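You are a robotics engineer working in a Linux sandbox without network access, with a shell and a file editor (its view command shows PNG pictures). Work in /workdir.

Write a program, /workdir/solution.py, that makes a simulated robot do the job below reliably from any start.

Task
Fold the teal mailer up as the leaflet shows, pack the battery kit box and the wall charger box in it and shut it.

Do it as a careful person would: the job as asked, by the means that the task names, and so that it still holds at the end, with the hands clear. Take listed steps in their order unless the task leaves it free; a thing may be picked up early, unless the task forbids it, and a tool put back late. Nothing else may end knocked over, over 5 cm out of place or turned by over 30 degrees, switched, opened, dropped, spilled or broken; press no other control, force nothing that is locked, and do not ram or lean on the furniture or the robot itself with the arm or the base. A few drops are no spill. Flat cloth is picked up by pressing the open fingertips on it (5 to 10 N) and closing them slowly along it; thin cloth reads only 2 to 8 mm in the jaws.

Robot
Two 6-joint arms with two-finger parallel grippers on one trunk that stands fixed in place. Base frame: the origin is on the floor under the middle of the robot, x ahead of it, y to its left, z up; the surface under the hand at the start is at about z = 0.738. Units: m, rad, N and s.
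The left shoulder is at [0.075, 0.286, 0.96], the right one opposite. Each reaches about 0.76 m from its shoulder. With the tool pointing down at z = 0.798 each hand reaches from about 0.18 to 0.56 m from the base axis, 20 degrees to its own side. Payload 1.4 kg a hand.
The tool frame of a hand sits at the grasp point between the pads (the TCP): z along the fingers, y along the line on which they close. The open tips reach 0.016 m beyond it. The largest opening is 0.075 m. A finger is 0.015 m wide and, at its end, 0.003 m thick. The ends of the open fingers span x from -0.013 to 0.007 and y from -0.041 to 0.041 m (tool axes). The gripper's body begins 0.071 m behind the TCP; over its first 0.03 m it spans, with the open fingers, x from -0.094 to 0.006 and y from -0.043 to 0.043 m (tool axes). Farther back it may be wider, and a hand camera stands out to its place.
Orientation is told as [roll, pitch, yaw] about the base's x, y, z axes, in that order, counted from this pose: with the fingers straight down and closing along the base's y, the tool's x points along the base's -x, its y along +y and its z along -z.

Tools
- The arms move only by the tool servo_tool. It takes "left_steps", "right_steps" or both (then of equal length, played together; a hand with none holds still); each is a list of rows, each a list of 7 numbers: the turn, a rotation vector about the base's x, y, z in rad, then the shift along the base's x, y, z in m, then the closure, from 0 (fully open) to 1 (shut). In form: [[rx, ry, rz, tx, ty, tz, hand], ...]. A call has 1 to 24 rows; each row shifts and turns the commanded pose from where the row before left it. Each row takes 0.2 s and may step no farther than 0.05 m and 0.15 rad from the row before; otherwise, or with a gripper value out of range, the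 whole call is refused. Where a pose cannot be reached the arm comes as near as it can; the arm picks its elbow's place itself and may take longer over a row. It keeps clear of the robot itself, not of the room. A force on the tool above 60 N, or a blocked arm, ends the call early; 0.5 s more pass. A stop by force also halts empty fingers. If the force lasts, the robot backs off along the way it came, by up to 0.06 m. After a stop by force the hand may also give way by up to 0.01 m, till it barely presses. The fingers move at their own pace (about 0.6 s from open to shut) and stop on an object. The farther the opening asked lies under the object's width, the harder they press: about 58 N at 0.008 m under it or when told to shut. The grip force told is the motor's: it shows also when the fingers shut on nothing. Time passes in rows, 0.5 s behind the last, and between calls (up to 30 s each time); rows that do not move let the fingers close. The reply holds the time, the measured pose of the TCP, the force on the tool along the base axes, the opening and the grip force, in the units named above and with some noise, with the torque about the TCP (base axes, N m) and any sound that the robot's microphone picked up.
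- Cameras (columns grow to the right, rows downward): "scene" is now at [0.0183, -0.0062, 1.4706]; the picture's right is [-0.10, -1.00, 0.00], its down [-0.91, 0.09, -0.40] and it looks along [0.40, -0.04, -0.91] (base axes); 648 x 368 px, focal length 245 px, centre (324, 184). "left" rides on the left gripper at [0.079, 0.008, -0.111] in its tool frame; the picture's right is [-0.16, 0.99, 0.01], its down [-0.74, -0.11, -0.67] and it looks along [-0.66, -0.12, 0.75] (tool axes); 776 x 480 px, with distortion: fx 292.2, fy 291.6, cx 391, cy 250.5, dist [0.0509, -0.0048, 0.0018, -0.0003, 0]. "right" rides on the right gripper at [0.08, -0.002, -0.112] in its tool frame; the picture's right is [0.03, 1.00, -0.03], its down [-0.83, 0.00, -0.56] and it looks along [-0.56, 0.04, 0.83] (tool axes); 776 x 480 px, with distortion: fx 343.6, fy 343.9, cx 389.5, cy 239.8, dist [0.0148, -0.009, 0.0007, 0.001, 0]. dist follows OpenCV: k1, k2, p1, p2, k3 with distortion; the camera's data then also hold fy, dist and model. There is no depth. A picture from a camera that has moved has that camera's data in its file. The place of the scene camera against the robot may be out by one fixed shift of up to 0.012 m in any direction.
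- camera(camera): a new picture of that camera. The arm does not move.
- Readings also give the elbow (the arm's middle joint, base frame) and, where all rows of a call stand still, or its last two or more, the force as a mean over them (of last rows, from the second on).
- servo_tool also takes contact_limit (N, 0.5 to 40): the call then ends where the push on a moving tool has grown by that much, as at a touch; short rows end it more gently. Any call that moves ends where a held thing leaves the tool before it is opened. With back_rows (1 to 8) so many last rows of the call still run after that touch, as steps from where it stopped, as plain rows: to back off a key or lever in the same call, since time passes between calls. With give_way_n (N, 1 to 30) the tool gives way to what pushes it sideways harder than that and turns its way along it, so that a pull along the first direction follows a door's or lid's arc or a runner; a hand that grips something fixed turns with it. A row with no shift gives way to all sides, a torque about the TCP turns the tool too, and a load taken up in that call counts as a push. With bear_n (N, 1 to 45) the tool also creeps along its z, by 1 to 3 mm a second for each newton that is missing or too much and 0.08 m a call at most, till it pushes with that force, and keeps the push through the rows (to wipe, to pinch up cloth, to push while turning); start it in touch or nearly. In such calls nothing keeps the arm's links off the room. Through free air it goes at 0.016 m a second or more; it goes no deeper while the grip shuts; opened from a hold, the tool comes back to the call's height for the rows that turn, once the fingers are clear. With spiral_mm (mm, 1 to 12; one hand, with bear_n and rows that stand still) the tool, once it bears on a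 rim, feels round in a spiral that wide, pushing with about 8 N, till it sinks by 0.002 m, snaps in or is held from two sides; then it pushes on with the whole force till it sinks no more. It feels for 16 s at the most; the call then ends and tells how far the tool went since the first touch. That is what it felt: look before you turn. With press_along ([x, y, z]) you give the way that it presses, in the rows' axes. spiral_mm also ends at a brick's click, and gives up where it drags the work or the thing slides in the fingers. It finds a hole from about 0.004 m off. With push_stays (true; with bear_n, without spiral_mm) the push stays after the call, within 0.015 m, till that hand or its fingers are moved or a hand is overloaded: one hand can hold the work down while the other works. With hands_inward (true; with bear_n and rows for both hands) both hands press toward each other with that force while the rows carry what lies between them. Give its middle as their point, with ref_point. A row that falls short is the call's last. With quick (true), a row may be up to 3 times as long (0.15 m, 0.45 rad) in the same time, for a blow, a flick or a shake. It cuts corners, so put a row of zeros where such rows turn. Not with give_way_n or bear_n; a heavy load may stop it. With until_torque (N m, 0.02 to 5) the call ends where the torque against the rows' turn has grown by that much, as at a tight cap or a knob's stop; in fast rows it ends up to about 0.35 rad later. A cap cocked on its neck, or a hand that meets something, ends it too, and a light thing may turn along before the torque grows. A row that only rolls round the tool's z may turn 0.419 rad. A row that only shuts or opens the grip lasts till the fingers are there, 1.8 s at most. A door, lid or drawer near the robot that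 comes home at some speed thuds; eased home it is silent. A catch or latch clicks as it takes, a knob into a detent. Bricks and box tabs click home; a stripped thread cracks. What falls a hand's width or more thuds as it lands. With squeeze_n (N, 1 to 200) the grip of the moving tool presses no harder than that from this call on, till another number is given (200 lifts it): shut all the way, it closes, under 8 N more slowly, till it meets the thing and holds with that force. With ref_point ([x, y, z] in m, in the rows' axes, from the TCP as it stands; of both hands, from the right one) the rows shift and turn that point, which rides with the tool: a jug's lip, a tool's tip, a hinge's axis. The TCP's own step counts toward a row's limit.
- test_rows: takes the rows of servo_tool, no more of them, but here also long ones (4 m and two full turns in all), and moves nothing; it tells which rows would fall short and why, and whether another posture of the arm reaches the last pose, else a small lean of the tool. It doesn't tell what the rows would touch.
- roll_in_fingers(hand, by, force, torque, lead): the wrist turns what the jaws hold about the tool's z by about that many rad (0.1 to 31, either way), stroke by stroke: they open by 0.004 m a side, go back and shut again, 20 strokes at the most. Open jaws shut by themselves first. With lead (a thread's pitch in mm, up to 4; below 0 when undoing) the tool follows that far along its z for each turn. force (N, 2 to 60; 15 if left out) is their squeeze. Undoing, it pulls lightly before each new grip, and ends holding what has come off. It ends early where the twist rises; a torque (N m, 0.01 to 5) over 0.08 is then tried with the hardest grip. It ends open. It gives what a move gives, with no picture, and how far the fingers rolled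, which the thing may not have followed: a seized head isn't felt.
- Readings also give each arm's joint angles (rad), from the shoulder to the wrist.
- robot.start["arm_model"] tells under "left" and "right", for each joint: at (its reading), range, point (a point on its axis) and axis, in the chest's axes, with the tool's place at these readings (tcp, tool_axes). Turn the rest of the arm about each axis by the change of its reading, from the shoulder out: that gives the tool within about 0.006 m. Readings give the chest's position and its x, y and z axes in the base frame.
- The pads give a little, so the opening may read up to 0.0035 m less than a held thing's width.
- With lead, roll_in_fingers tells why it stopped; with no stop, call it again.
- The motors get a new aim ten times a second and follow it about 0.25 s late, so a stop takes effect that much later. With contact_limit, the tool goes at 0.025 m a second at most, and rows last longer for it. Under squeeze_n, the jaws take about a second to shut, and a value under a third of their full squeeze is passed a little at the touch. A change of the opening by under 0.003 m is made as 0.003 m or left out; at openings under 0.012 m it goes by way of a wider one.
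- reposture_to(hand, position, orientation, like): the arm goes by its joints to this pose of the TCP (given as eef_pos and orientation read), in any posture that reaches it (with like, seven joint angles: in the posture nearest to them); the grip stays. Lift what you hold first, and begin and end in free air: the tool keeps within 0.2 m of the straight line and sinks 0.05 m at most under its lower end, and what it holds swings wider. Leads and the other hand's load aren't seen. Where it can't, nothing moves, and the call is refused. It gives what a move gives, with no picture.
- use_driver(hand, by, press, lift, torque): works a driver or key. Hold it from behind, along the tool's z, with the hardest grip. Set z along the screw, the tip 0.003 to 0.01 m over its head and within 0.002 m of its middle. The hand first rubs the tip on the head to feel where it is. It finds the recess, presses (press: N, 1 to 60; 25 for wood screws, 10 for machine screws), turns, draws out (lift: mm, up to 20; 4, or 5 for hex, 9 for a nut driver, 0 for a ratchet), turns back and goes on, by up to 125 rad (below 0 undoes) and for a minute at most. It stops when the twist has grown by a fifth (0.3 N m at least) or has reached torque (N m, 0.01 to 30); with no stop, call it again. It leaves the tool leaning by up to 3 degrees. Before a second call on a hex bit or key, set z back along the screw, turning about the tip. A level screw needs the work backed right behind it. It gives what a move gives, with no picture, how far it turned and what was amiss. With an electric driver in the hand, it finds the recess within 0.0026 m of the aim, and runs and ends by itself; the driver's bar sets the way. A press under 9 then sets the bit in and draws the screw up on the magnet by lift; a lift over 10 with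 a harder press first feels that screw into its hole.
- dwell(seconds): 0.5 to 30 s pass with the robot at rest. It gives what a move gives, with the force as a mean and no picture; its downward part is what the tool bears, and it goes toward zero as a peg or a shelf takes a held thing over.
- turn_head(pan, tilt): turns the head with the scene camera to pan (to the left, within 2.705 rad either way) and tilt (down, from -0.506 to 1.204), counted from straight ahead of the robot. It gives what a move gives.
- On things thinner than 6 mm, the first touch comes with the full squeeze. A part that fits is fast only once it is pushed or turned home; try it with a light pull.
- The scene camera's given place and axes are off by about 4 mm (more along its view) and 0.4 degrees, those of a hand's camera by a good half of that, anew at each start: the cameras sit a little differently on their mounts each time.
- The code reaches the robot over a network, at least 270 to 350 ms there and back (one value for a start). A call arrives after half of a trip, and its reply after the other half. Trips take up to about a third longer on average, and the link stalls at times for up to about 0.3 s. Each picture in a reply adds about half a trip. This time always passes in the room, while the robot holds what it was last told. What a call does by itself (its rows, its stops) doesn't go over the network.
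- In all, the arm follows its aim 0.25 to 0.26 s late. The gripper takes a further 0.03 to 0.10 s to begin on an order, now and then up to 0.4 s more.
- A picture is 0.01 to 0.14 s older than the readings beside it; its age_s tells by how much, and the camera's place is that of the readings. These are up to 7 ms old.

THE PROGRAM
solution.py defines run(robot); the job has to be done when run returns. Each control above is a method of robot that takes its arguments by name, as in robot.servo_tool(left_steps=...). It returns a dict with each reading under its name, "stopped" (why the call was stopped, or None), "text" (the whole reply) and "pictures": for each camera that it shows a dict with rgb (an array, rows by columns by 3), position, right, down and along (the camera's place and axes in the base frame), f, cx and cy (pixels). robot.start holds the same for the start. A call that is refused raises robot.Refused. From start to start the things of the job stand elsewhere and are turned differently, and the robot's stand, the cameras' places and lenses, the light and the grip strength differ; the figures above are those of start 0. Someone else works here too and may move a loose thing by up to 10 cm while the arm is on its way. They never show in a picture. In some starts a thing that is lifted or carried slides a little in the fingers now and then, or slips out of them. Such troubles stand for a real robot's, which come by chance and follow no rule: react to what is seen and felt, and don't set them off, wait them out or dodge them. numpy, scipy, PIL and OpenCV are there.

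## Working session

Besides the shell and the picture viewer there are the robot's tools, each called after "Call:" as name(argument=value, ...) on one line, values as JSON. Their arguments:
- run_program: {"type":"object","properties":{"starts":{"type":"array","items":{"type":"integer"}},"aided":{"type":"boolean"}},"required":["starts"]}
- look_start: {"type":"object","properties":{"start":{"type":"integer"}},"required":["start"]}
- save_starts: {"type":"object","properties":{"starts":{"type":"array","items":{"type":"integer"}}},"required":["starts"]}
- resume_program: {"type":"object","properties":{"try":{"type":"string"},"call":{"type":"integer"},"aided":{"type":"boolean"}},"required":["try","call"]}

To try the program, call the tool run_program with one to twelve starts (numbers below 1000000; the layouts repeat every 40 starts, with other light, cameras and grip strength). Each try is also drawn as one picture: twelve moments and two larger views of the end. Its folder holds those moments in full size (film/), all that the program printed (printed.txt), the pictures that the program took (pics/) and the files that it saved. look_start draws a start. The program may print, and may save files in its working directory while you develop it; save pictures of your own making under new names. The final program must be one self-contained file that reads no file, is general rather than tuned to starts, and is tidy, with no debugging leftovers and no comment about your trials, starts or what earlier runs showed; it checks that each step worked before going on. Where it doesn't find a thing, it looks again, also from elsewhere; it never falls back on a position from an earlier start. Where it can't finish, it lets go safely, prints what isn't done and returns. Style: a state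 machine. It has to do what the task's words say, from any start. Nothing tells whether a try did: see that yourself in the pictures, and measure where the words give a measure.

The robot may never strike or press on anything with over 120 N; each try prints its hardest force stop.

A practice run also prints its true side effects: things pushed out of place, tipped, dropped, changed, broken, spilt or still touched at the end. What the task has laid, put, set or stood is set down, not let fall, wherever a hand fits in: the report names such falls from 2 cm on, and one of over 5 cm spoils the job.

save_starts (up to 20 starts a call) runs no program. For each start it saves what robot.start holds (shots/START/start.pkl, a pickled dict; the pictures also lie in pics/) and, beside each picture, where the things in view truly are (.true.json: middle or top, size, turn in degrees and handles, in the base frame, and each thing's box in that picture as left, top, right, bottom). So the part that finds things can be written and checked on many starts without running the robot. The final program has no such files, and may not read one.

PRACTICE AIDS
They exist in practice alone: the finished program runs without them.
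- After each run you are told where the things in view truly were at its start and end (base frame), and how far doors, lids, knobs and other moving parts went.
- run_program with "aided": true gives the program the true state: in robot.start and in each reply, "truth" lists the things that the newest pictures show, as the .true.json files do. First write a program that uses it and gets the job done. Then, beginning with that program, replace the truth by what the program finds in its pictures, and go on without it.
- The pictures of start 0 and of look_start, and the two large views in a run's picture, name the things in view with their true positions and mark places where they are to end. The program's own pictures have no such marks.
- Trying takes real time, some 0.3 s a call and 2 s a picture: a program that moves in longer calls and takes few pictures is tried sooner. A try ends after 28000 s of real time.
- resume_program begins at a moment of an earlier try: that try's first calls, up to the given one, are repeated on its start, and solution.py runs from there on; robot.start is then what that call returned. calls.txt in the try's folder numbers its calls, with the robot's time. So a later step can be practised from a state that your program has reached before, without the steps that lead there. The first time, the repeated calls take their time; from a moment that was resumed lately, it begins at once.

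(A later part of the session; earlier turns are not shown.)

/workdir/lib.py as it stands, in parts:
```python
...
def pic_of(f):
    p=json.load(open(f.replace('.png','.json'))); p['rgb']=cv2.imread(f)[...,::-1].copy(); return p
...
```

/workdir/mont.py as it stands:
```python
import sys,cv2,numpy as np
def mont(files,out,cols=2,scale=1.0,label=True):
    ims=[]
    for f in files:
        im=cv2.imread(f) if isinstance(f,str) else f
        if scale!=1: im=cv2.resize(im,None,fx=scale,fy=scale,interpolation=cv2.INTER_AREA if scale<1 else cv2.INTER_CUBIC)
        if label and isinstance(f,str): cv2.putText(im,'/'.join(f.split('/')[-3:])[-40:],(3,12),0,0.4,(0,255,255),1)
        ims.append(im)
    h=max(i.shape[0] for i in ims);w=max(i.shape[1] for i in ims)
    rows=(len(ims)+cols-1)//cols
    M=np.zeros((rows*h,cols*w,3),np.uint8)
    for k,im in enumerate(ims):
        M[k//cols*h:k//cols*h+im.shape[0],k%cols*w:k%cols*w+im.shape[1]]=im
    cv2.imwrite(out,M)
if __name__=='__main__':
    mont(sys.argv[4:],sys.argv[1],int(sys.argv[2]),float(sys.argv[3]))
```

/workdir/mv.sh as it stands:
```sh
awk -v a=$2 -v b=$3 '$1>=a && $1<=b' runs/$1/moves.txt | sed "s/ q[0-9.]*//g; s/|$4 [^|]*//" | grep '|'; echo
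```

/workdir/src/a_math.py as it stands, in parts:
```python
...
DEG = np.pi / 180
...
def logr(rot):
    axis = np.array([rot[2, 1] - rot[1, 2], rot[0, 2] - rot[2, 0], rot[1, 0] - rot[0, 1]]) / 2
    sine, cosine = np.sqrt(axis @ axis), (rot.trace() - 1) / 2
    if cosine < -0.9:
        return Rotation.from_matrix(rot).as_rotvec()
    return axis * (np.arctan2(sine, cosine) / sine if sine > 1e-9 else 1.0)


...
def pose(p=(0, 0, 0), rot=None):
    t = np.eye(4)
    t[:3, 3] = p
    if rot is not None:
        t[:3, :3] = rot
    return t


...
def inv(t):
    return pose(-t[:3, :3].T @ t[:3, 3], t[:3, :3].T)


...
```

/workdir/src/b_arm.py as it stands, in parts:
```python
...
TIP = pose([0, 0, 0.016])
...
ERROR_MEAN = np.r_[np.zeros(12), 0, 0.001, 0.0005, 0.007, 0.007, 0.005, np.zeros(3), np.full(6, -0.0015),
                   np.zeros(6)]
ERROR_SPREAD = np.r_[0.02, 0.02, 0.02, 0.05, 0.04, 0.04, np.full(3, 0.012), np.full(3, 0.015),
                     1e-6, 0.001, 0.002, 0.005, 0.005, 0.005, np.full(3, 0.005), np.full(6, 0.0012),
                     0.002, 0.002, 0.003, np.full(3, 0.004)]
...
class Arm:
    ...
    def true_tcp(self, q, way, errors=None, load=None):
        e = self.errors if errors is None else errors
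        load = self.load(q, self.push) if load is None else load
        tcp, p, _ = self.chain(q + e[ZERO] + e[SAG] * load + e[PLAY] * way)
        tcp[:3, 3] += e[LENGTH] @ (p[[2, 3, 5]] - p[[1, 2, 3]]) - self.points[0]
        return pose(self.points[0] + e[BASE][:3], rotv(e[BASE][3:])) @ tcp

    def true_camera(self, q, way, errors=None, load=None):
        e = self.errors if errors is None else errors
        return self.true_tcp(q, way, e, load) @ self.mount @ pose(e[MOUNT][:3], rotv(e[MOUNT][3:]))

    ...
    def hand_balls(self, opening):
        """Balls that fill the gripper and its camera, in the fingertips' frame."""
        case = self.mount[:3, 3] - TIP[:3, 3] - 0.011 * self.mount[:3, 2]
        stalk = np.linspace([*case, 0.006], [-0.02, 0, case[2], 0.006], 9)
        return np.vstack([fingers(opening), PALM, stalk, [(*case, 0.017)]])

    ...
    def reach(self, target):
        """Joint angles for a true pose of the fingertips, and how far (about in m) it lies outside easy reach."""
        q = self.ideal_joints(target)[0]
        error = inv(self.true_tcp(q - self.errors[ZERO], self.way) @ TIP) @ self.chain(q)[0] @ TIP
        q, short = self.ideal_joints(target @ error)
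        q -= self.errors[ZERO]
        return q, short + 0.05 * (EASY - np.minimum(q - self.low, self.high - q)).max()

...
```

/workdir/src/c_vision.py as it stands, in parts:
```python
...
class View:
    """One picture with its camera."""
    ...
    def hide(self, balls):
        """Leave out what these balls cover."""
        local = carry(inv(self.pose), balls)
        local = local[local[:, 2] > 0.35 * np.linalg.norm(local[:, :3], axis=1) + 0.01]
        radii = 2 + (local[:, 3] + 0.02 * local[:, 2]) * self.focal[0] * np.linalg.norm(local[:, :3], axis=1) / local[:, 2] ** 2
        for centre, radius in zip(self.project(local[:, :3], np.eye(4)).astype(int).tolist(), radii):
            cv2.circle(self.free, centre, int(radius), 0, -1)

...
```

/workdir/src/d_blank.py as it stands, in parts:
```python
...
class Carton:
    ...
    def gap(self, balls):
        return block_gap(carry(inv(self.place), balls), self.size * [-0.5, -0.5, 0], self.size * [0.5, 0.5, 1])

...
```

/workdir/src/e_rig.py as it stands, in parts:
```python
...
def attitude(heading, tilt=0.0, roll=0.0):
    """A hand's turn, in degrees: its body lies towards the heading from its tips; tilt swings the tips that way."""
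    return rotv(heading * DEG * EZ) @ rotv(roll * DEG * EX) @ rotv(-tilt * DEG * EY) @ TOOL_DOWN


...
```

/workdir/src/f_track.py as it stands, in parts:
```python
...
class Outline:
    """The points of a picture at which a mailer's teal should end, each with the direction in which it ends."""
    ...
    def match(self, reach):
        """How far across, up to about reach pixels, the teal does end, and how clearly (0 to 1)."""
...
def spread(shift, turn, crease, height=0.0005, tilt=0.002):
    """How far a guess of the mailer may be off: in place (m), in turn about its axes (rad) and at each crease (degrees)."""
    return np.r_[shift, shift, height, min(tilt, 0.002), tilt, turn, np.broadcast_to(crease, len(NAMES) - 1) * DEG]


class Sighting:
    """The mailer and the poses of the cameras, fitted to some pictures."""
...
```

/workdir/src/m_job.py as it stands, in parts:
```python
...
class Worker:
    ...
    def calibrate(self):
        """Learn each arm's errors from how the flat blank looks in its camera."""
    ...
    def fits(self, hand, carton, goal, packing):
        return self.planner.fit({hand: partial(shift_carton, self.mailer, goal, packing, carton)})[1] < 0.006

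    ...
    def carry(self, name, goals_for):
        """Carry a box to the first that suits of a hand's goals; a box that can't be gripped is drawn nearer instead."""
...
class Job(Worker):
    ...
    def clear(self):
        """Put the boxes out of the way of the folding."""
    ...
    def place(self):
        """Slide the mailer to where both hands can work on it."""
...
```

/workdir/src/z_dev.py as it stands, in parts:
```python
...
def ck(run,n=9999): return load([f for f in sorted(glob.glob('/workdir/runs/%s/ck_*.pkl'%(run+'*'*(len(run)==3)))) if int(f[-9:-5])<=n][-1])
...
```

```bash
cd /workdir && cat src/f_track.py && cat src/c_vision.py && cat src/z_dev.py
```

```text
# ---------------------------------------------------------------- following the mailer in pictures

def mailer_edges(step=6 * MM):
    """Points along the outlines of all panels, once for each face: panel, point, outward normal, face, is it cut?"""
    flat, found = Mailer(np.eye(4)), []
    for k, (name, panel) in enumerate(PANELS.items()):
        joined = [j for j, other in enumerate(NAMES) if PANELS[other].parent == name or panel.parent == other]
        for a, b, normal in zip(panel.corners, np.roll(panel.corners, -1, 0), panel.normals):
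            count = int(np.linalg.norm(b - a) / step)
            for point in a + np.outer((np.arange(count) + 0.5) / max(count, 1), b - a):
                cut = flat.locate(np.array([point + 0.5 * MM * normal]))[0][joined].min() > 0
                found += [(k, point, normal, face, cut) for face in (1, -1)]
    return [np.array(column) for column in zip(*found)]


def lineage(name):
    return [name, *lineage(PANELS[name].parent)] if name else []


EDGES = mailer_edges()
HANGS_ON = np.array([[crease in lineage(name) for crease in NAMES[1:]] for name in NAMES])


class Outline:
    """The points of a picture at which a mailer's teal should end, each with the direction in which it ends."""

    def __init__(self, view, camera, mailer, crease=None):
        chosen = HANGS_ON[EDGES[0], NAMES.index(crease) - 1] if crease else slice(None)
        panel, point, normal, face, cut = (column[chosen] for column in EDGES)
        eye, turn = camera[:3, 3], mailer.stack[panel, :3, :3]
        point = np.einsum("nij,nj->ni", turn, point) + mailer.stack[panel, :3, 3]
        out, up = np.einsum("nij,nj->ni", turn, normal), turn[:, :, 2] * face[:, None]
        face_seen, rim_seen = dot(up, eye - point) > HALF_CARD, cut & (dot(out, eye - point) > 0)
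        side = unit(cross(cross(out, up), eye - point))
        side *= np.sign(np.where(face_seen, dot(side, out), -dot(side, up)))[:, None]
        point = point + HALF_CARD * np.where(cut[:, None], up, side)
        pixel = (point - eye) @ camera[:3, 2] / view.focal[0]
        uv = view.project(point, camera)
        use = np.flatnonzero((face_seen | rim_seen) & (pixel > 1e-4) & view.shows(uv))
        inner, outer = (mailer.hits(eye, point[use] + way * pixel[use, None] * side[use]) for way in (-3, 3))
        ends = np.isinf(outer).all(0) | (rim_seen & (np.abs(dot(side, up)) * HALF_CARD > 0.35 * pixel))[use]
        ends &= np.isfinite(inner).any(0)
        nearest = np.minimum(inner, outer)
        nearest[panel[use], np.arange(len(use))] = np.inf
        use = use[ends & (nearest.min(0) > -0.002)]
        self.view, self.panel, self.point, self.pixel, self.uv = view, panel[use], point[use], pixel[use], uv[use]
        flow = np.stack([view.project(self.point + MM * axis, camera) - self.uv for axis in np.eye(3)], -1) / MM
        self.across = unit(np.einsum("nij,nj->ni", flow, cross(out, up)[use]))[:, ::-1] * [-1, 1]
        self.across *= np.sign(dot(np.einsum("nij,nj->ni", flow, side[use]), self.across))[:, None]
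        slope = np.einsum("ni,nij->nj", self.across, flow)
        pivots = np.array([apply(mailer.frames[name], PANELS[name].crease) for name in NAMES[1:]])
        axes = np.array([mailer.vector(name, *PANELS[name].axis) for name in NAMES[1:]])
        # How far each point moves across the outline with the mailer's pose and creases, and with the camera's pose.
        self.by_mailer = np.c_[slope, cross(self.point - mailer.hinge, slope) @ mailer.level,
                               dot(cross(self.point[:, None] - pivots, slope[:, None]), axes) * HANGS_ON[self.panel]]
        self.by_camera = -np.c_[slope @ camera[:3, :3], cross(self.point - eye, slope) @ camera[:3, :3]]

    def match(self, reach):
        """How far across, up to about reach pixels, the teal does end, and how clearly (0 to 1)."""
        if not len(self.uv):
            return np.zeros(0), np.zeros(0)
        view, reach = self.view, np.broadcast_to(reach, len(self.uv))[:, None]
        steps = np.arange(-np.ceil(reach.max()) - 2, np.ceil(reach.max()) + 2.1, 0.5)
        line, steps = self.uv[:, None] + steps[:, None] * self.across[:, None], steps[4:-4]
        chroma, teal = sample(view.chroma, line), sample(view.teal, line)
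        beyond = np.minimum(teal[:, 8:], teal[:, 5:-3])
        clear = np.clip((teal[:, :-8] - beyond - 0.06) / 0.12, 0, 1) * (teal[:, :-8] > 0.2)
        clear *= (np.abs(steps) <= reach) & view.shows(line[:, 8:])
        drop = (chroma[:, 3:-5] - chroma[:, 5:-3]) * clear
        best = (np.sqrt(np.maximum(drop, 0)) * np.exp(-0.3 * (steps / np.maximum(reach, 4)) ** 2)).argmax(1)
        near = np.clip(best[:, None] + np.arange(-3, 4), 0, len(steps) - 1)
        peak = np.take_along_axis(drop, near, 1)
        peak = np.maximum(peak - 0.5 * peak.max(1, keepdims=True), 1e-6)
        return (peak * steps[near]).sum(1) / peak.sum(1), clear[np.arange(len(best)), best]


def spread(shift, turn, crease, height=0.0005, tilt=0.002):
    """How far a guess of the mailer may be off: in place (m), in turn about its axes (rad) and at each crease (degrees)."""
    return np.r_[shift, shift, height, min(tilt, 0.002), tilt, turn, np.broadcast_to(crease, len(NAMES) - 1) * DEG]


class Sighting:
    """The mailer and the poses of the cameras, fitted to some pictures."""

    def __init__(self, views, guess, doubt):
        self.views, self.mailer = views, guess
        self.cameras = [view.pose for view in views]
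        prior = block_diag(np.diag(doubt ** 2), *(view.cov for view in views))
        self.slots = [slice(len(doubt) + 6 * k, len(doubt) + 6 * k + 6) for k in range(len(views))]
        x, stiffness = np.zeros(len(prior)), np.linalg.inv(prior)
        for share in (2.5, 1.5, 1, 0.6, 0.3, 0.15, 0, 0):
            outlines, slopes = self.outlines(), []
            for outline, slot in zip(outlines, self.slots):
                slopes.append(np.zeros((len(outline.uv), len(x))))
                slopes[-1][:, :len(doubt)], slopes[-1][:, slot] = outline.by_mailer, outline.by_camera
            reaches = [np.clip(share * np.sqrt(dot(slope @ prior, slope)), 2.5 + MM / outline.pixel, 70)
                       for slope, outline in zip(slopes, outlines)]
            found, clear = np.hstack([outline.match(reach) for outline, reach in zip(outlines, reaches)])
            noise = np.hypot(0.5, 0.6 * MM / np.concatenate([outline.pixel for outline in outlines]))
            slopes, step = np.vstack(slopes), np.zeros(len(x))
            for wide in (1, 0.5, 0.25, 0.15, 0.15):
                scale = np.maximum(noise, wide * np.concatenate(reaches))
                weight = clear / (1 + ((found - slopes @ step) / scale) ** 2 / 2) ** 2 / (2 * scale) ** 2
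                self.cov = np.linalg.inv(slopes.T @ (slopes * weight[:, None]) + stiffness)
                step = self.cov @ (slopes.T @ (weight * found) - stiffness @ x)
            x += step
            moved = pose(guess.hinge + x[:3], rotv(guess.level @ x[3:6])) @ pose(-guess.hinge)
            self.mailer = Mailer(moved @ guess.place, {name: guess.angles[name] + by / DEG for name, by in zip(NAMES[1:], x[6:])})
            self.cameras = [view.pose @ pose(x[slot][:3], rotv(x[slot][3:])) for view, slot in zip(views, self.slots)]
        self.fits = clear * (np.abs(found - slopes @ step) < 2.5 * noise)
        self.panels = np.concatenate([outline.panel for outline in outlines])
        self.counts = [part.sum() for part in np.split(self.fits, np.cumsum([len(o.uv) for o in outlines])[:-1])]
        self.score = (self.fits - 0.5).sum() - 0.5 * x @ stiffness @ x

    def outlines(self, mailer=None, crease=None):
        return [Outline(view, camera, mailer or self.mailer, crease) for view, camera in zip(self.views, self.cameras)]

    def share(self, name=None, unseen=0):
        """The share of a panel's outline, or of all, that the pictures bear out."""
        fits = self.fits[self.panels == NAMES.index(name)] if name else self.fits
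        return (fits.sum() + 3 * unseen) / (len(fits) + 3)

    def best_angle(self, crease):
        """The angle of one crease at which what hangs on it matches the pictures best."""
        def score(angle):
            total = 0
            for outline in self.outlines(self.mailer.bent({crease: angle}), crease):
                reach = 1.5 + 2.5 * DEG * np.abs(outline.by_mailer[:, 5 + NAMES.index(crease)])
                total += (outline.match(reach)[1] - 0.5).sum()
            return total - 0.03 * abs(angle - self.mailer.angles[crease])

        return max(range(-75 if crease.endswith(("ear", "wing")) else 0, 95 if crease == "lid" else 135, 5), key=score)


def search_mailer(view, guess, most=180):
    """The guess shifted and turned on the table to where its outline best matches the teal in the picture."""
    half, z = 72, guess.place[2, 3]
    teal = (view.from_above(view.teal, z) > 0.15).astype(np.float32)

    def matched(mailer):
        outline, kernel = Outline(view, view.pose, mailer), np.zeros((2 * half + 1, 2 * half + 1), np.float32)
        for offset, sign in ((-3.5, 1), (-8, 1), (3.5, -2)):
            spots = view.on_level(outline.uv + offset * outline.across, z) - mailer.place[:3, 3]
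            np.add.at(kernel, tuple(np.clip(np.round(spots[:, :2] / CELL), -half, half).astype(int).T + half), sign)
        _, score, _, (j, i) = cv2.minMaxLoc(cv2.matchTemplate(teal, kernel, cv2.TM_CCORR))
        return score / (len(outline.uv) + 1), Mailer(pose([*GRID[i + half, j + half], z], mailer.place[:3, :3]), mailer.angles)

    return max((matched(guess.turned(turn * DEG)) for turn in range(-most, most + 1, 3)), key=lambda found: found[0])[1]


def lid_angle(seen):
    """The angle of a lowered lid at which the print on it looks most alike from both hands, and how alike (up to 1)."""
    spots = np.stack(np.meshgrid(np.arange(146, 256, 1.5), np.arange(-88, 88, 1.5), -1.5), -1)[:, :, 0] * MM

    def likeness(angle):
        points = apply(seen.mailer.bent({"lid": angle}).frames["lid"], spots)
        pixels = [view.project(points, camera) for view, camera in zip(seen.views[:2], seen.cameras)]
        shown = seen.views[0].shows(pixels[0]) & seen.views[1].shows(pixels[1])
        prints = (sample(view.light, uv) for view, uv in zip(seen.views, pixels))
        a, b = (unit((cv2.GaussianBlur(image, None, 3) - cv2.GaussianBlur(image, None, 10))[shown]) for image in prints)
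        return a @ b

    angle = max(range(25, 96), key=likeness)
    return angle, likeness(angle)

# ---------------------------------------------------------------- pictures

CELL = 0.005
GRID = np.stack(np.meshgrid(np.arange(-0.25, 1.1, CELL), np.arange(-0.8, 1.0, CELL), indexing="ij"), -1)


def picture_pose(picture):
    axes = np.array([picture["right"], picture["down"], picture["along"]]).T
    return pose(picture["position"], Rotation.from_matrix(axes).as_matrix())


def sample(image, uv):
    uv = uv.astype(np.float32)
    return cv2.remap(image, uv[..., 0], uv[..., 1], cv2.INTER_LINEAR, borderMode=cv2.BORDER_REPLICATE)


class View:
    """One picture with its camera."""

    def __init__(self, name, picture):
        self.name = name
        self.rgb = np.asarray(picture["rgb"])
        self.size = np.array(self.rgb.shape[1::-1])
        self.focal = np.array([picture["f"], picture.get("fy", picture["f"])])
        self.centre = np.array([picture["cx"], picture["cy"]]) - 0.5
        self.dist = np.array(picture.get("dist", np.zeros(5)), float)
        self.pose = picture_pose(picture)
        self.cov = np.diag(np.repeat([0.0002, 0.0002], 3) ** 2)
        self.free = np.pad(np.ones(self.size[::-1] - 6, np.uint8), 3)
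        self.image = cv2.GaussianBlur(self.rgb.astype(np.float32), (0, 0), 0.6 if name == "scene" else 0.8)
        some = self.image[::8, ::8].reshape(-1, 3)
        greys = some[(some.min(1) > 0.72 * some.max(1)) & (some.max(1) > 70) & (some.max(1) < 245)]
        if len(greys) > 100:
            self.image /= np.median(greys / greys.mean(1, keepdims=True), 0)
        r, g, b = np.moveaxis(self.image, 2, 0)
        self.light = (r + g + b) / 3
        self.chroma = np.minimum(g, b) - r
        self.teal = self.chroma / (self.light + 20)

    def project(self, points, camera=None):
        camera = self.pose if camera is None else camera
        local = (points - camera[:3, 3]) @ camera[:3, :3]
        depth = np.maximum(local[..., 2], 1e-3)
        x, y = local[..., 0] / depth, local[..., 1] / depth
        r = np.minimum(x * x + y * y, 3.5)
        k1, k2, p1, p2, k3 = self.dist
        scale = 1 + r * (k1 + r * (k2 + r * k3)) + 2 * np.clip(p1 * y + p2 * x, -0.02, 0.02)
        return np.stack([x * scale + p2 * r, y * scale + p1 * r], -1) * self.focal + self.centre

    def rays(self, uv):
        matrix = np.array([[self.focal[0], 0, self.centre[0]], [0, self.focal[1], self.centre[1]], [0, 0, 1]])
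        flat = cv2.undistortPoints(np.asarray(uv, float).reshape(-1, 1, 2), matrix, self.dist)[:, 0]
        return np.c_[flat, np.ones(len(flat))] @ self.pose[:3, :3].T

    def on_level(self, uv, z):
        rays = self.rays(uv)
        return self.pose[:3, 3] + rays * ((z - self.pose[2, 3]) / np.minimum(rays[:, 2:], -1e-3))

    def from_above(self, image, z):
        """An image of this view laid out on the grid at a height; what doesn't show is nought."""
        uv = self.project(np.insert(GRID, 2, z, -1))
        return sample(image.astype(np.float32), uv) * self.shows(uv)

    def hide(self, balls):
        """Leave out what these balls cover."""
        local = carry(inv(self.pose), balls)
        local = local[local[:, 2] > 0.35 * np.linalg.norm(local[:, :3], axis=1) + 0.01]
        radii = 2 + (local[:, 3] + 0.02 * local[:, 2]) * self.focal[0] * np.linalg.norm(local[:, :3], axis=1) / local[:, 2] ** 2
        for centre, radius in zip(self.project(local[:, :3], np.eye(4)).astype(int).tolist(), radii):
            cv2.circle(self.free, centre, int(radius), 0, -1)

    def shows(self, uv):
        u, v = np.moveaxis(np.clip(uv + 0.5, 0, self.size - 1).astype(int), -1, 0)
        return self.free[v, u] > 0


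import pickle, time, os, traceback, glob, hashlib
np.set_printoptions(precision=1, suppress=True, linewidth=200)
TRUE={n:'teal mailer '+{'front':'front wall','back':'back wall','flap':'tuck flap'}.get(n,n.replace('wing','lid wing').replace('outer','outer wall').replace('inner','inner wall').replace('top','wall top')) for n in PANELS if n!='base'}
SHORT={n:{'lid':'lid','flap':'flap'}.get(n,''.join(w[0] if w in HANDS else w[0].upper() for w in n.split())) for n in TRUE}
def log(*a,end='\n'):
    with open('log.txt','a') as f: f.write(' '.join(map(str,a))+end)
def key_of(r): return hashlib.md5(repr([r.get(k) for k in ('left_eef_pos','right_eef_pos','left_joint angles','right_joint angles','left_force')]).encode()).hexdigest()[:8]
class Spy:
    def __init__(s, robot, n=0):
        s.r=robot; s.n=n; s.start=robot.start; s.Refused=robot.Refused; s.truth={}; s.note(robot.start); s.last=robot.start; s.t=0
    def note(s, r):
        for t in r.get('truth') or []: s.truth[t['name']]=t; t['n']=s.n
        s.t=r.get('time_s',0)
    def __getattr__(s, name):
        f=getattr(s.r,name)
        def g(**k):
            s.n+=1; r=f(**k); s.last=r
            if name=='camera': s.note(r)
            for l in r['text'].split('\n'):
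                if not any(l.startswith(p) for p in ('left_','right_','time_s','chest','head pan','left joints','right joints','taken','stops so far')): log('   [%d] %s'%(s.n,l[:110]))
            return r
        return g
def plain(o):
    if isinstance(o,Spy): return None
    if isinstance(o,Counter): return o
    if isinstance(o,dict): return {k:plain(v) for k,v in o.items()}
    if isinstance(o,list): return [plain(v) for v in o]
    if isinstance(o,View): return ('__view__',o.name,dict(rgb=o.rgb,f=o.focal[0],fy=o.focal[1],cx=o.centre[0]+.5,cy=o.centre[1]+.5,dist=o.dist,position=o.pose[:3,3],right=o.pose[:3,0],down=o.pose[:3,1],along=o.pose[:3,2]),o.cov,np.packbits(o.free))
    if type(o).__name__ in ('Job','Rig','Arm','Planner','Mailer','Carton','Table'): return ('__obj__',type(o).__name__,plain(o.__dict__))
    return o
def rich(o):
    if isinstance(o,Counter): return o
    if isinstance(o,dict): return {k:rich(v) for k,v in o.items()}
    if isinstance(o,list): return [rich(v) for v in o]
    if isinstance(o,tuple) and o and isinstance(o[0],str):
        if o[0]=='__obj__':
            c=globals()[o[1]]; x=c.__new__(c); x.__dict__.update(rich(o[2])); return Mailer(x.place,x.angles) if c is Mailer else x
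        if o[0]=='__view__':
            v=View(o[1],o[2]); v.cov=o[3]; v.free=np.unpackbits(o[4])[:v.free.size].reshape(v.free.shape); return v
    return o
def load(path,robot=None):
    n,st=pickle.load(open(path,'rb')); job=rich(st)
    job.arms=job.planner.arms=job.rig.arms; job.things=job.planner.things
    job.rig.robot=Spy(robot,n) if robot else None
    job.__dict__.setdefault('clicked',set()); job.__dict__.setdefault('latching',set()); job.__dict__.setdefault('holder',None); job.__dict__.setdefault('filled',False); job.__dict__.setdefault('leeway',0.005)
    if job.table and not isinstance(job.table.__dict__.get('snags'),dict): job.table.snags={True:Counter(),False:Counter()}
    return job
def ck(run,n=9999): return load([f for f in sorted(glob.glob('/workdir/runs/%s/ck_*.pkl'%(run+'*'*(len(run)==3)))) if int(f[-9:-5])<=n][-1])
def fm(v,k=1000,p=0): return ','.join('%.*f'%(p,x*k) for x in v)
def told(paths): return ' '.join("%s%s%s"%(p.hand[0], str(np.round(p.values).astype(int).tolist()).replace(' ',''), " ".join("%s%d@%d" % (n, l.max() / MM, l.argmax()) for n, l in zip("RMTDO", p.lacks.T) if l.max() > 0.003)) for p in paths)
def hook(cls,name):
    def deco(f):
        old=getattr(cls,name); setattr(cls,name,lambda *a,**k:f(old,*a,**k))
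    return deco
def instrument(job):
    S=job.rig.robot; G=globals(); G['print']=log; tr=track_mailer
    def track(views,states):
        t0=time.process_time(); seen=tr(views,states); before,expected=states[0],states[-1]; m=seen.mailer; T={n:S.truth[t]['now'] for n,t in TRUE.items() if t in S.truth and S.truth[t]['n']>S.n-3}
        pickle.dump(plain(dict(views=views,states=list(states),true=T)),open('sight_%04d.pkl'%S.n,'wb'))
        log(' %d saw %.2f'%(S.n,seen.share()),'@%s/%.1f'%(fm(m.place[:2,3]),m.heading/DEG) if np.linalg.norm((spot_of(m)-spot_of(before))*[1,1,.1])>.003 else '','tilt%.1f'%(np.arccos(m.place[2,2])/DEG) if m.place[2,2]<.9997 else '',
            *['%s=%.0f%s'%(SHORT[n],a,'(%.0f)'%T[n] if abs(T.get(n,a)-a)>3 else '') for n,a in m.angles.items() if abs(a-before.angles[n])>4 or abs(a-expected.angles[n])>8 or abs(T.get(n,a)-a)>6],'%.0fs'%(time.process_time()-t0))
        return seen
    G['track_mailer']=track
    @hook(Worker,'plan')
    def _(old,s,*c,**k):
        t=time.process_time(); name=next(iter(c[0].values())).func.__name__; lim=k.pop('limit',None); p=old(s,*c,limit=9,**k); l=s.planner.lacks_of(p); b=l[-len(p[0].stops):]
        if name not in ('watch','look_at','shift_carton') or l.max()>0.004: log('%d PLAN'%S.n,name,told(p),'B%d@%d'%(b.max()/MM,b.argmax()) if b.max()>.003 else '','%.0fs'%(time.process_time()-t))
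        if l.max()>(lim or old.__kwdefaults__['limit']): raise Cramped("there is no room for a motion")
        return p
    @hook(Rig,'move')
    def _(old,s,paths,**k):
        if STEP and WATCH[0]<=S.n<WATCH[1] and len(next(iter(paths.values())))>1:
            for i in range(len(next(iter(paths.values())))): s.move({h:p[i:i+1] for h,p in paths.items()},**k)
            return
        try: old(s,paths,**k)
        finally:
            B=inv(job.mailer.lying().place)
            with open('moves.txt','a') as f: f.write('%d'%S.n+''.join(' |%s %s e%s F%s p%s w%.1f q%.2f'%(h[0],fm((B@a.tip)[:3,3]),fm(B[:3,:3]@gap(a.goal,a.tip)[0],p=1),fm(B[:3,:3]@a.force,1),fm(B[:3,:3]@a.push,1),a.width*1000,a.q[2]) for h,a in s.arms.items() if h in paths or np.any(a.push))+'\n')
        if WATCH[0]<=S.n<WATCH[1]:
            for c in WATCH[2:]: s.look(c)
            t=S.truth.get('teal mailer back wall'); log('   %d true'%S.n,'@%s/%.0f'%(fm(t['pivot']),np.arctan2(t['axis'][0],-t['axis'][1])/DEG) if t and t['n']>S.n-3 else '',*['%s=%.0f'%(SHORT[n],S.truth[t]['now']) for n,t in TRUE.items() if t in S.truth and S.truth[t]['n']>S.n-3 and abs(S.truth[t]['now']-job.mailer.angles[n])>3])
    @hook(Worker,'spot_cartons')
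    def _(old,s,*a):
        was=dict(s.things); r=old(s,*a)
        for c in s.cartons:
            if c.name not in was or np.linalg.norm(gap(c.place,was[c.name].place)[0])>0.006 or abs(np.sin(c.heading-was[c.name].heading))>0.1: log('  box',c.name[0],fm(c.place[:2,3]),'%.0f'%(c.heading/DEG),'was %s %.0f'%(fm(was[c.name].place[:2,3]),was[c.name].heading/DEG) if c.name in was else '')
        return r
    @hook(Arm,'calibrate')
    def _(old,s,*a): s.fit=old(s,*a)
    @hook(Worker,'calibrate')
    def _(old,s):
        old(s); log('cal',*[np.round(a.fit,1) for a in s.arms.values()])
WATCH=(0,0); UNTIL=lambda job:False; SETUP=lambda job:None
def run(robot):
    if robot.start.get('time_s',9)>1:
        f=glob.glob('/workdir/runs/%s/ck_%04d*.pkl'%FROM) or glob.glob('/workdir/runs/%s*/ck_%04d*.pkl'%FROM)
        job=load(f[-1],robot); log('resumed',f[-1])
    else: job=Job(Spy(robot))
    instrument(job); S=job.rig.robot; saved=S.n; t0=time.time(); r0=job.tries['recovering']
    try:
        SETUP(job)
        while job.state!='done' and not UNTIL(job) and job.tries['recovering']<r0+MOST:
            job.step()
            if S.n>saved:
                saved=S.n; pickle.dump((S.n,plain(job)),open('ck_%04d_.pkl'%S.n,'wb'))
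    except Exception: log(traceback.format_exc()[-900:])
    log('END',job.state,S.n,'real %.0f cpu %.0f'%(time.time()-t0,time.process_time()))
MOST=4; STEP=False
```

```bash
cd /workdir && cat lib.py | head -40; ls runs/144_start34/ | head -20; cat runs/144_start34/pics/031_right.json; head -30 runs/144_start34/log.txt | cut -c1-200; sed -n '/^SURVEY/,/^def look_at/p' src/h_folds.py | head -40
```

```text
import glob
for _f in sorted(glob.glob('/workdir/src/[a-z]_*.py')): exec(compile(open(_f).read(),_f,'exec'))
from mont import mont
import json
def pic_of(f):
    p=json.load(open(f.replace('.png','.json'))); p['rgb']=cv2.imread(f)[...,::-1].copy(); return p
import sys
class Fix:
    def __init__(s,v): s.v=list(v); s.values=[]
    def __call__(s,a,b): return s.v.pop(0)
calls.txt
ck_0039_.pkl
ck_0069_.pkl
ck_0100_.pkl
ck_0118_.pkl
ck_0154_.pkl
ck_0171_.pkl
ck_0189_.pkl
ck_0208_.pkl
ck_0227_.pkl
ck_0239_.pkl
ck_0253_.pkl
ck_0262_.pkl
ck_0270_.pkl
ck_0278_.pkl
ck_0290_.pkl
ck_0304_.pkl
ck_0313_.pkl
ck_0325_.pkl
ck_0337_.pkl
{"position": [0.3105, 0.0095, 1.0184], "right": [-0.6981, 0.7113, -0.0807], "down": [0.3489, 0.4365, 0.8293], "along": [0.6252, 0.5509, -0.5529], "f": 322.8, "cx": 382.3, "cy": 240.6, "fy": 322.7, "dist": [0.063, -0.0254, 0.0005, -0.0003, 0], "model": "radial", "age_s": 0.1}  box b 389,-89 -13 
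  box w 588,-26 40 
cal [0.2 0.4 0.3 0.4 0.4 0.5 0.4 0.2] [1.2 0.7 1.2 1.3 0.7 0.4 0.8 0.3]
100 PLAN drag l[30,5] r[30,5]  1s
 118 saw 0.96 @379,116/3.3  1s
cal [0.3 0.3 0.3 0.5 0.3 0.6 0.4 0.3 0.5 0.4 0.3 0.3 0.4 0.3 0.4 0.2] [1.6 0.6 1.2 1.3 0.7 0.3 0.8 0.4 1.2 0.8 0.9 2.2 0.8 0.4 0.6 0.4]
154 PLAN lift_front l[47,104,19] r[104,73,102,7,-10]  4s
 171 saw 0.96   B=0 1s
171 PLAN lift_ear r[-86,12] l[-12,35,45,26,12]  0s
 189 saw 0.96   rFE=13 0s
189 PLAN lift_front r[107,20] l[107,8,82,6,18]  1s
 208 saw 0.95  tilt7.2 B=7 0s
208 PLAN raise_front r[62,74,24,-17,-20] l[107,68,89,7,19]  6s
 227 saw 0.89 @383,115/4.7  F=38 B=25 2s
227 PLAN drag r[45,15,62]  0s
   [232] stopped in row 10 (right hand): the held thing left the tool; the commanded pose is now the measured one
In state place: the fingers have caught something
 245 saw 0.91 @410,179/-1.7 tilt17.9 F=43 1s
 253 saw 0.94  tilt17.6 1s
253 PLAN hold_base l[6,0,65,24,-18]  0s
 262 saw 0.94  tilt18.4 0s
262 PLAN hold_base r[5,-16,70,27,-16]  0s
 270 saw 0.93  tilt19.4 0s
270 PLAN hold_base r[5,-6,69,25,-16]  0s
 278 saw 0.90 @405,178/-1.5  0s
278 PLAN drag r[45,15,62]  1s
   [284] stopped in row 10 (right hand): the held thing left the tool; the commanded pose is now the measured one
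In state place: the fingers have caught something
 296 saw 0.95 @403,177/0.1 tilt21.3 0s
 304 saw 0.95  tilt21.7 1s
SURVEY = ((0.39, 0.06, 0.19, 40, 0), (0.32, 0.21, 0.10, 55, 15), (0.51, 0.21, 0.11, 100, -10), (0.49, 0.06, 0.13, 10, 20),
          (0.41, -0.04, 0.10, 95, -20), (0.32, -0.01, 0.10, 45, 0), (0.38, 0.10, 0.09, -20, 0), (0.38, 0.35, 0.15, 80, 0))


def survey(m, x, y, z, heading, roll, pick, hand):
    """One of the poses, spread over the working space, from which the hand's camera sees much of the flat blank."""
    point = x, np.clip(m.place[1, 3], -0.15, 0.15) + SIDE[hand] * pick(y, 0.04), m.place[2, 3] + z
    return [Stop(pose(point, attitude(-SIDE[hand] * pick(heading, 20), pick(8, 35), -SIDE[hand] * pick(roll, 15))), mailer=m)]


def hold_down(m, hand, panel, x, y, turn, opening=0.0, force=18.0):
    """Press a panel onto the table; a base that is tipped up is led down."""
    def stop(now):
        tips = tips_at(m, hand, now.point(panel, x, SIDE[hand] * y), *turn)
        return Stop(against(now, panel, 1, tips, opening), opening, mailer=now, touch=(panel, "table"), speed=0.05)

    tilts = [m.tilt] if panel == "back" else np.linspace(0, m.tilt, int(1.8 + m.tilt / 15))[::-1]
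    down = [stop(m.lying(tilt)) for tilt in tilts]
    return [down[0].shifted(0.035 * EZ), *down, replace(down[-1], force=-force * EZ)]


def hold_back(m, pick, hand, aside=(60, 40)):
    return hold_down(m.tipped(m.angles["back"]), hand, "back", pick(106, 8), pick(*aside),
                     (pick(90, 40), pick(-15, 35), pick(5, 25)), force=28)


def hold_back_middle(m, pick, hand):
    return hold_back(m, pick, hand, (35, 55))


def hold_base(m, pick, hand):
    return hold_down(m, hand, "base", pick(5, 20), pick(0, 60), (pick(60, 60), pick(25, 20), pick(-20, 25)))


def hold_inside(m, pick, hand):
    return hold_down(m, hand, "base", pick(-12, 25), pick(35, 30), (pick(45, 60), pick(26, 20), pick(12, 30)))


def hold_side(m, pick, hand):
    return hold_down(m, hand, hand + " inner", pick(0, 15), pick(200, 10), (pick(85, 30), pick(35, 12), 0), WIDE, 28)
```

```bash
cd /workdir && cat > tmp/c1.py <<'E'
from lib import *
job=ck('144_start34',69)
m=job.mailer; arm=job.arms['right']
print(m.place.round(4)); np.set_printoptions(precision=2)
print(len(arm.sightings))
fs=sorted(glob.glob('runs/144_start34/pics/0[0-6]*_right.png'))
print(fs)
outs=[]
for f,(q,way,load,cam,wh) in zip(fs[-len(arm.sightings):] if 0 else [f for f in fs if int(f.split('/')[-1][:3]) in (31,33,36,38,41,44,46,49)],arm.sightings):
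    p=pic_of(f); v=View('right',p); v.pose=cam
    o=Outline(v,cam,m); found,clear=o.match(4)
    d=inv(cam)@arm.true_camera(q,way,None,load)
    print(f[-13:],p['age_s'],len(o.uv),'rms',np.sqrt((found**2*clear).sum()/clear.sum()).round(2),d[:3,3]*1000,logr(d[:3,:3])/DEG, np.round(q,2), way)
    im=cv2.resize(v.rgb[...,::-1],None,fx=1,fy=1)
    for uv,a,fo,c in zip(o.uv,o.across,found,clear):
        cv2.line(im,tuple(uv.astype(int)),tuple((uv+a*fo*8).astype(int)),(0,0,255) if c>.5 else (0,255,255),1)
    cv2.imwrite('tmp/o%d.png'%len(outs),im); outs.append('tmp/o%d.png'%len(outs))
E
python3 - < tmp/c1.py; python3 mont.py tmp/m.png 2 1 tmp/o0.png tmp/o2.png tmp/o3.png tmp/o6.png
```

```text
[[ 1.  -0.1  0.   0.4]
 [ 0.1  1.   0.   0.3]
 [ 0.   0.   1.   0.7]
 [ 0.   0.   0.   1. ]]
8
['runs/144_start34/pics/000_right.png', 'runs/144_start34/pics/031_right.png', 'runs/144_start34/pics/033_right.png', 'runs/144_start34/pics/036_right.png', 'runs/144_start34/pics/038_right.png', 'runs/144_start34/pics/041_right.png', 'runs/144_start34/pics/044_right.png', 'runs/144_start34/pics/046_right.png', 'runs/144_start34/pics/049_right.png', 'runs/144_start34/pics/055_right.png']
031_right.png 0.1 251 rms 0.52 [ 1.18  0.7  -2.18] [-0.1  -0.22  0.04] [0.87 1.04 0.41 1.42 1.61 0.17] [ 1.  1. -1.  1.  1.  1.]
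033_right.png 0.091 314 rms 1.07 [ 0.88  0.11 -1.58] [ 0.04 -0.    0.02] [ 0.62  0.5   1.73  0.94  1.32 -0.34] [-1. -1.  1. -1. -1. -1.]
036_right.png 0.091 321 rms 0.84 [-1.93 -0.9   1.33] [0.06 0.08 0.06] [ 0.54  0.86  1.06  1.07  1.54 -1.25] [-1.  1. -1.  1.  1. -1.]
038_right.png 0.11 136 rms 0.64 [ 0.61  0.33 -4.04] [-0.09 -0.25 -0.02] [0.64 1.14 0.5  1.12 1.44 0.54] [ 1.  1. -1.  1. -1.  1.]
041_right.png 0.112 205 rms 0.81 [0.62 0.96 1.32] [ 0.22 -0.01 -0.04] [ 1.03  1.18  0.53  1.03  1.71 -0.75] [ 1.  1. -1. -1.  1. -1.]
044_right.png 0.086 294 rms 0.47 [-0.1   0.41  0.39] [-0.03  0.06 -0.04] [1.05 1.15 0.57 1.27 1.66 0.22] [ 1. -1.  1.  1. -1.  1.]
046_right.png 0.087 142 rms 0.42 [0.77 0.64 1.  ] [ 0.14 -0.05 -0.05] [0.8  0.93 1.02 1.2  1.74 1.1 ] [-1. -1.  1. -1.  1.  1.]
049_right.png 0.103 318 rms 0.73 [0.07 0.35 0.44] [ 0.04 -0.08 -0.07] [ 0.34  0.34  1.74  1.07  1.49 -1.09] [-1. -1.  1. -1. -1. -1.]
```

View /workdir/tmp/m.png

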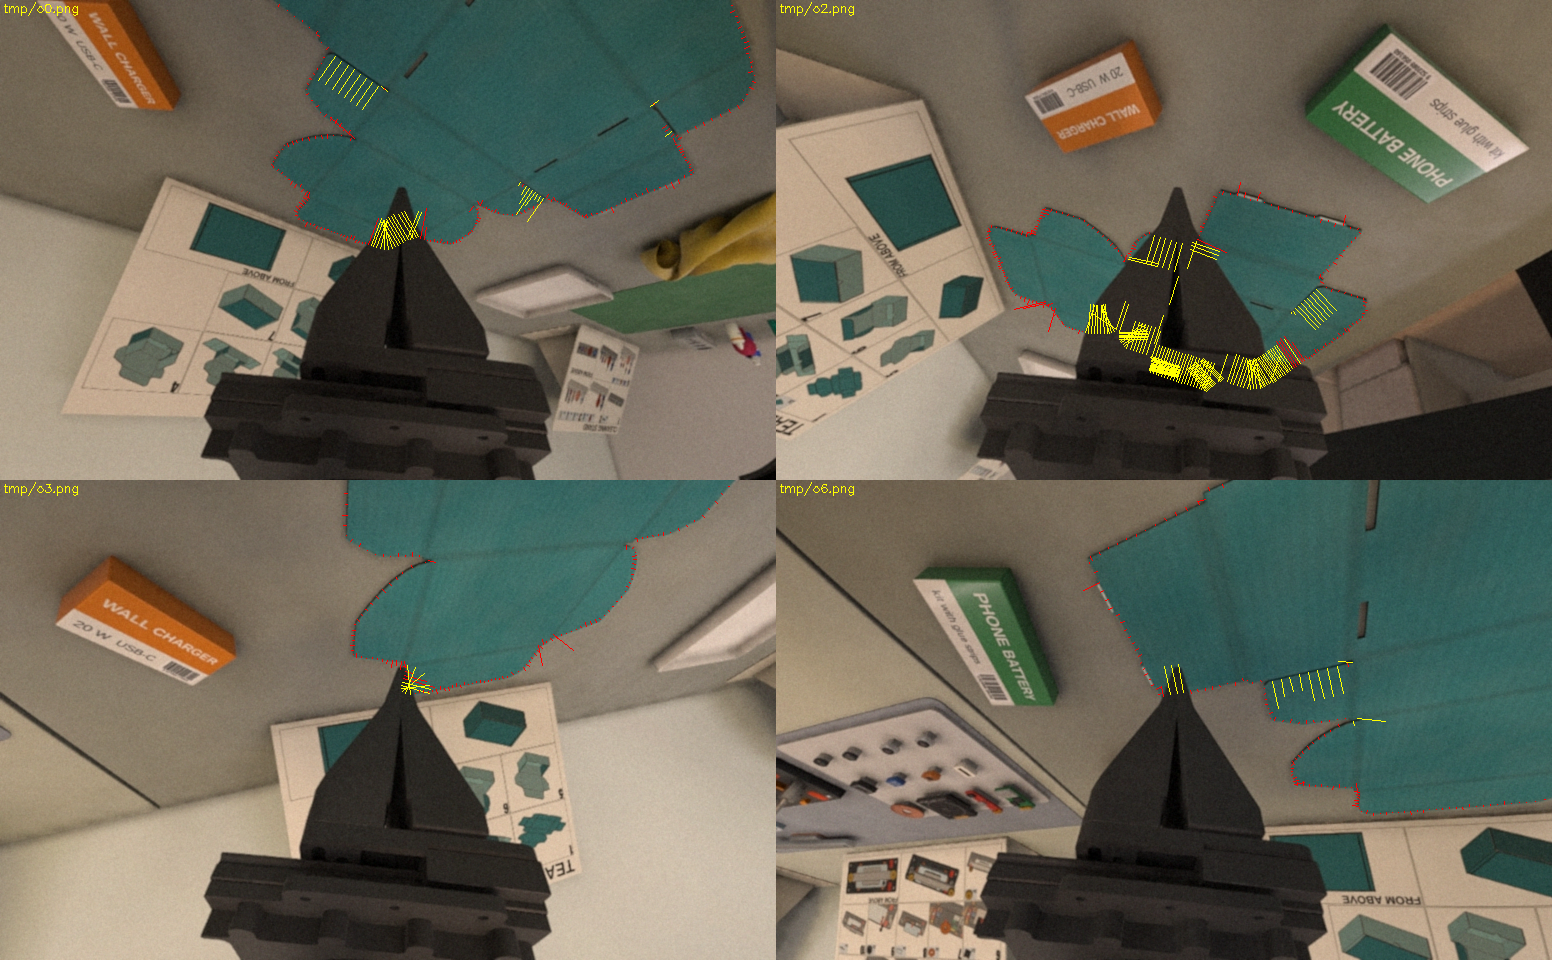

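```bash
cd /workdir && cat > tmp/c2.py <<'E'
from lib import *
import copy
np.set_printoptions(precision=2)
job=ck('144_start34',69)
m=job.mailer; arm0=job.arms['right']
fs=['runs/144_start34/pics/%03d_right.png'%k for k in (31,33,36,38,41,44,46,49)]
tq=arm0.reach(pose([.42,.05,.75],attitude(90,0)))[0]; t0=arm0.true_tcp(tq,np.zeros(6))@TIP
print('errors/spread',((arm0.errors-ERROR_MEAN)/ERROR_SPREAD).round(1))
def trial(df=0,dcx=0,dcy=0,dk=0):
    arm=copy.deepcopy(arm0); S=arm.sightings; arm.sightings=[]; tot=0
    for f,(q,way,load,cam,wh) in zip(fs,S):
        p=pic_of(f); p['f']*=1+df; p['fy']*=1+df; p['cx']+=dcx; p['cy']+=dcy; p['dist'][0]+=dk
        v=View('right',p); v.pose=cam; v.cov=np.diag(np.repeat([.01,.03],3)**2); v.hide(carry(cam@inv(arm.mount)@TIP,arm.hand_balls(0)[:-10]))
        s=Sighting([v],m,spread(1e-5,1e-5,.01,1e-5,1e-5)); arm.q,arm.way=q,way; tot+=s.fits.sum()
        r=arm.calibrate(s.cameras[0],s.cov[-6:,-6:])
    print(df,dcx,dcy,dk,r.round(1),'%.2f'%np.sqrt((r**2).mean()),'%.0f'%tot,gap(t0,arm.true_tcp(tq,np.zeros(6))@TIP)[0]*1000)
trial()
for d in (-.02,-.01,.01,.02): trial(df=d)
for d in (-3,3): trial(dcx=d); trial(dcy=d)
for d in (-.015,.015): trial(dk=d)
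E
python3 - < tmp/c2.py; sed -n '/def look/,/def fix_aim/p' src/e_rig.py | head -30
```

```text
errors/spread [-0.4 -0.1  1.7 -2.4 -1.2  0.8 -0.5  0.3  0.8 -0.4 -0.6 -0.3  0.  -0.4  0.9 -0.6  0.4 -0.   0.  -1.2  0.3 -0.3  0.4 -0.   0.7 -0.8 -0.1  0.6 -0.4  1.  -1.6 -0.1 -0. ]
0 0 0 0 [1.2 0.7 1.1 1.4 0.7 0.4 0.8 0.3] 0.91 1186 [-0.02  0.03  0.02]
-0.02 0 0 0 [1.1 0.8 1.1 1.3 0.4 1.1 1.1 0.6] 0.99 1183 [-0.64  1.62 -0.78]
-0.01 0 0 0 [1.1 0.7 1.1 1.3 0.6 0.6 1.  0.3] 0.89 1195 [-0.32  0.76 -0.38]
0.01 0 0 0 [1.3 0.7 1.2 1.5 0.9 0.4 0.8 0.7] 1.01 1185 [ 0.37 -0.87  0.36]
0.02 0 0 0 [1.3 0.8 1.5 1.6 1.1 0.6 0.9 1.2] 1.17 1175 [ 0.76 -1.7   0.67]
0 -3 0 0 [1.1 0.6 1.2 1.4 0.7 0.4 1.  0.3] 0.92 1206 [-0.15 -0.1   0.55]
0 0 -3 0 [1.7 0.8 1.2 1.6 0.7 0.4 1.  0.6] 1.08 1169 [ 0.53 -0.24 -0.55]
0 3 0 0 [1.6 0.8 1.1 1.5 0.8 0.5 0.8 0.4] 1.01 1182 [ 0.14  0.07 -0.6 ]
0 0 3 0 [0.8 0.7 1.  1.2 0.7 0.5 0.8 0.3] 0.81 1204 [-0.51  0.23  0.53]
0 0 0 -0.015 [2.4 0.6 1.3 1.4 1.  0.3 1.  0.3] 1.23 1192 [-0.07  0.38 -2.11]
0 0 0 0.015 [1.2 0.7 0.9 1.6 0.4 0.6 1.1 0.4] 0.95 1173 [ 0.13 -0.25  2.09]
    def look(self, name):
        view = View(name, self.listen(self.robot.camera(camera=name))["pictures"][name])
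        if name == "scene":
            view.pose = view.pose @ self.scene_fix
        else:
            arm = self.arms[name]
            arm.q = arm.solve_read(view.pose @ inv(arm.mount), arm.q)
            view.pose = arm.true_camera(arm.q, arm.way)
            doubt = np.interp(len(arm.sightings), [0, 1, 5, 7], [6, 3.5, 2.5, 1])
            view.cov = np.diag(np.repeat([0.003, 0.012], 3) * doubt) ** 2
        for hand, arm in self.arms.items():
            balls = arm.balls(arm.q, arm.width / MM)
            view.hide(np.vstack([balls[:2 * len(FINGER) + 25], balls[-6:]]) if hand == name else balls)
        return view

    def send(self, aims, **options):
        """Send one call's worth of aims. Gives how many are done, and why the call was cut short if it was."""
        rows, passed, ends = {hand: [] for hand in aims}, {hand: [] for hand in aims}, [0]
        count = len(next(iter(aims.values())))
        for k in range(int(np.ceil(count / np.ceil(count / 22)))):
            gaps = {hand: gap(self.arms[hand].aim, aims[hand][k][0]) for hand in aims}
            pieces = 1 + int(max(max(np.linalg.norm(shift) / 0.048, np.linalg.norm(turn) / 0.145)
                                 for shift, turn in gaps.values()))
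            if k and ends[-1] + pieces > 24:
                break
            ends.append(ends[-1] + pieces)
            for hand, (shift, turn) in gaps.items():
                arm, (aim, opening) = self.arms[hand], aims[hand][k]
                rows[hand] += [np.r_[turn / pieces, shift / pieces, np.clip(1 - opening / WIDE, 0, 1)].tolist()] * pieces
                passed[hand] += [blend(arm.aim, aim, (piece + 1) / pieces) for piece in range(pieces)]
```

```bash
cd /workdir && sh mv.sh 144_start34 154 171 x | cut -c1-170; cat exp/peek_sol.py; sed -n '154,166p' runs/144_start34/calls.txt | cut -c1-100
```

```text
157 |r 106,-74,9 e1.6,-1.0,6.6 F-2,-3,31 p0,0,-28 w0.0
160 |l -109,40,13 e-2.0,0.2,-0.5 F1,1,1 p0,0,0 w74.5 |r 106,-74,9 e1.6,-1.0,6.5 F-5,-3,31 p0,0,-28 w0.0
162 |l -108,47,13 e-1.3,7.0,-2.4 F-7,1,-3 p7,0,1 w59.1 |r 105,-75,9 e0.6,-2.0,7.0 F-2,-4,32 p-4,-0,-28 w0.0
164 |l -120,40,67 e4.5,-0.4,0.6 F-0,1,-2 p0,0,0 w58.5 |r 105,-74,8 e1.0,-1.0,5.7 F-2,-3,31 p0,0,-28 w0.0
165 |r 106,-73,35 e1.8,0.7,-2.1 F0,0,-2 p0,0,0 w0.0

import numpy as np
from scipy.spatial.transform import Rotation
def run(robot):
    T={}
    r=robot.dwell(seconds=1)
    for h in ('left','right'):
        R=Rotation.from_euler('xyz',r[h+'_orientation']).as_matrix()@np.diag([-1,1,-1.])
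        F,M=R.T@r[h+'_force'],R.T@r[h+'_moment']
        print(h,np.round(np.degrees(r[h+'_orientation']),1),'tool F',F.round(1),'M',M.round(2),'M about palm',(M-np.cross([.006,0,-.071],F)).round(2))
    for c in ('scene','left','right'):
        r=robot.camera(camera=c)
        for t in r.get('truth') or []:
            if 'now' in t: T[t['name'][12:]]=round(t['now'],1)
    print({k:v for k,v in T.items() if abs(v)>3})
154 321.5 s servo_tool
155 330.8 s servo_tool
156 331.1 s camera
157 334.6 s servo_tool
158 336.2 s servo_tool
159 341.1 s servo_tool
160 342.6 s servo_tool
161 343.6 s servo_tool
162 347.1 s servo_tool
163 351.1 s servo_tool
164 355.0 s servo_tool
165 358.2 s servo_tool
166 359.9 s servo_tool
```

```bash
cd /workdir && cp exp/peek_sol.py solution.py && grep -n "r [-0-9,]* e[-0-9.,]* F[-0-9,]* p[-0-9]*,[-0-9]*,-\(18\|28\)" runs/144_start34/moves.txt | sed 's/|l[^|]*//' | cut -c1-90 | awk 'NR%3==1' | head -14
```

```text
21:157 |r 106,-74,9 e1.6,-1.0,6.6 F-2,-3,31 p0,0,-28 w0.0 q0.70
24:164 |r 105,-74,8 e1.0,-1.0,5.7 F-2,-3,31 p0,0,-28 w0.0 q0.71
88:395 |r -0,-200,13 e0.8,0.1,7.7 F-0,-5,36 p0,0,-28 w74.5 q1.80
91:399 |r -1,-200,13 e0.6,0.2,7.2 F-5,-6,35 p1,0,-28 w74.5 q1.79
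110:439 |r 2,-202,13 e1.6,-2.0,9.5 F-2,-6,38 p-0,0,-28 w75.0 q1.78
114:457 |r 2,-197,13 e1.6,2.6,11.6 F-5,-4,38 p0,0,-28 w75.0 q1.77
126:506 |r -11,-33,12 e0.9,1.7,8.3 F-0,-6,22 p-0,4,-18 w0.0 q1.10
140:552 |r -13,-32,14 e2.3,2.5,9.7 F-2,-3,25 p0,0,-18 w0.0 q1.24
144:564 |r -11,-34,14 e1.9,1.3,9.7 F-2,-3,25 p0,0,-18 w0.0 q1.14
147:576 |r -12,-35,13 e1.4,0.4,8.8 F-1,-4,25 p-0,-0,-18 w0.0 q1.14
150:579 |r -12,-35,12 e0.6,-0.1,8.4 F1,-6,25 p-3,0,-18 w0.0 q1.14
153:582 |r -12,-35,12 e0.7,-0.2,8.3 F1,-5,24 p-3,0,-18 w0.0 q1.14
156:585 |r -12,-35,12 e0.5,-0.1,8.3 F1,-5,25 p-3,0,-18 w0.0 q1.13
160:600 |r -9,-34,14 e3.0,1.1,9.4 F-4,-4,25 p0,0,-18 w0.0 q1.22
```

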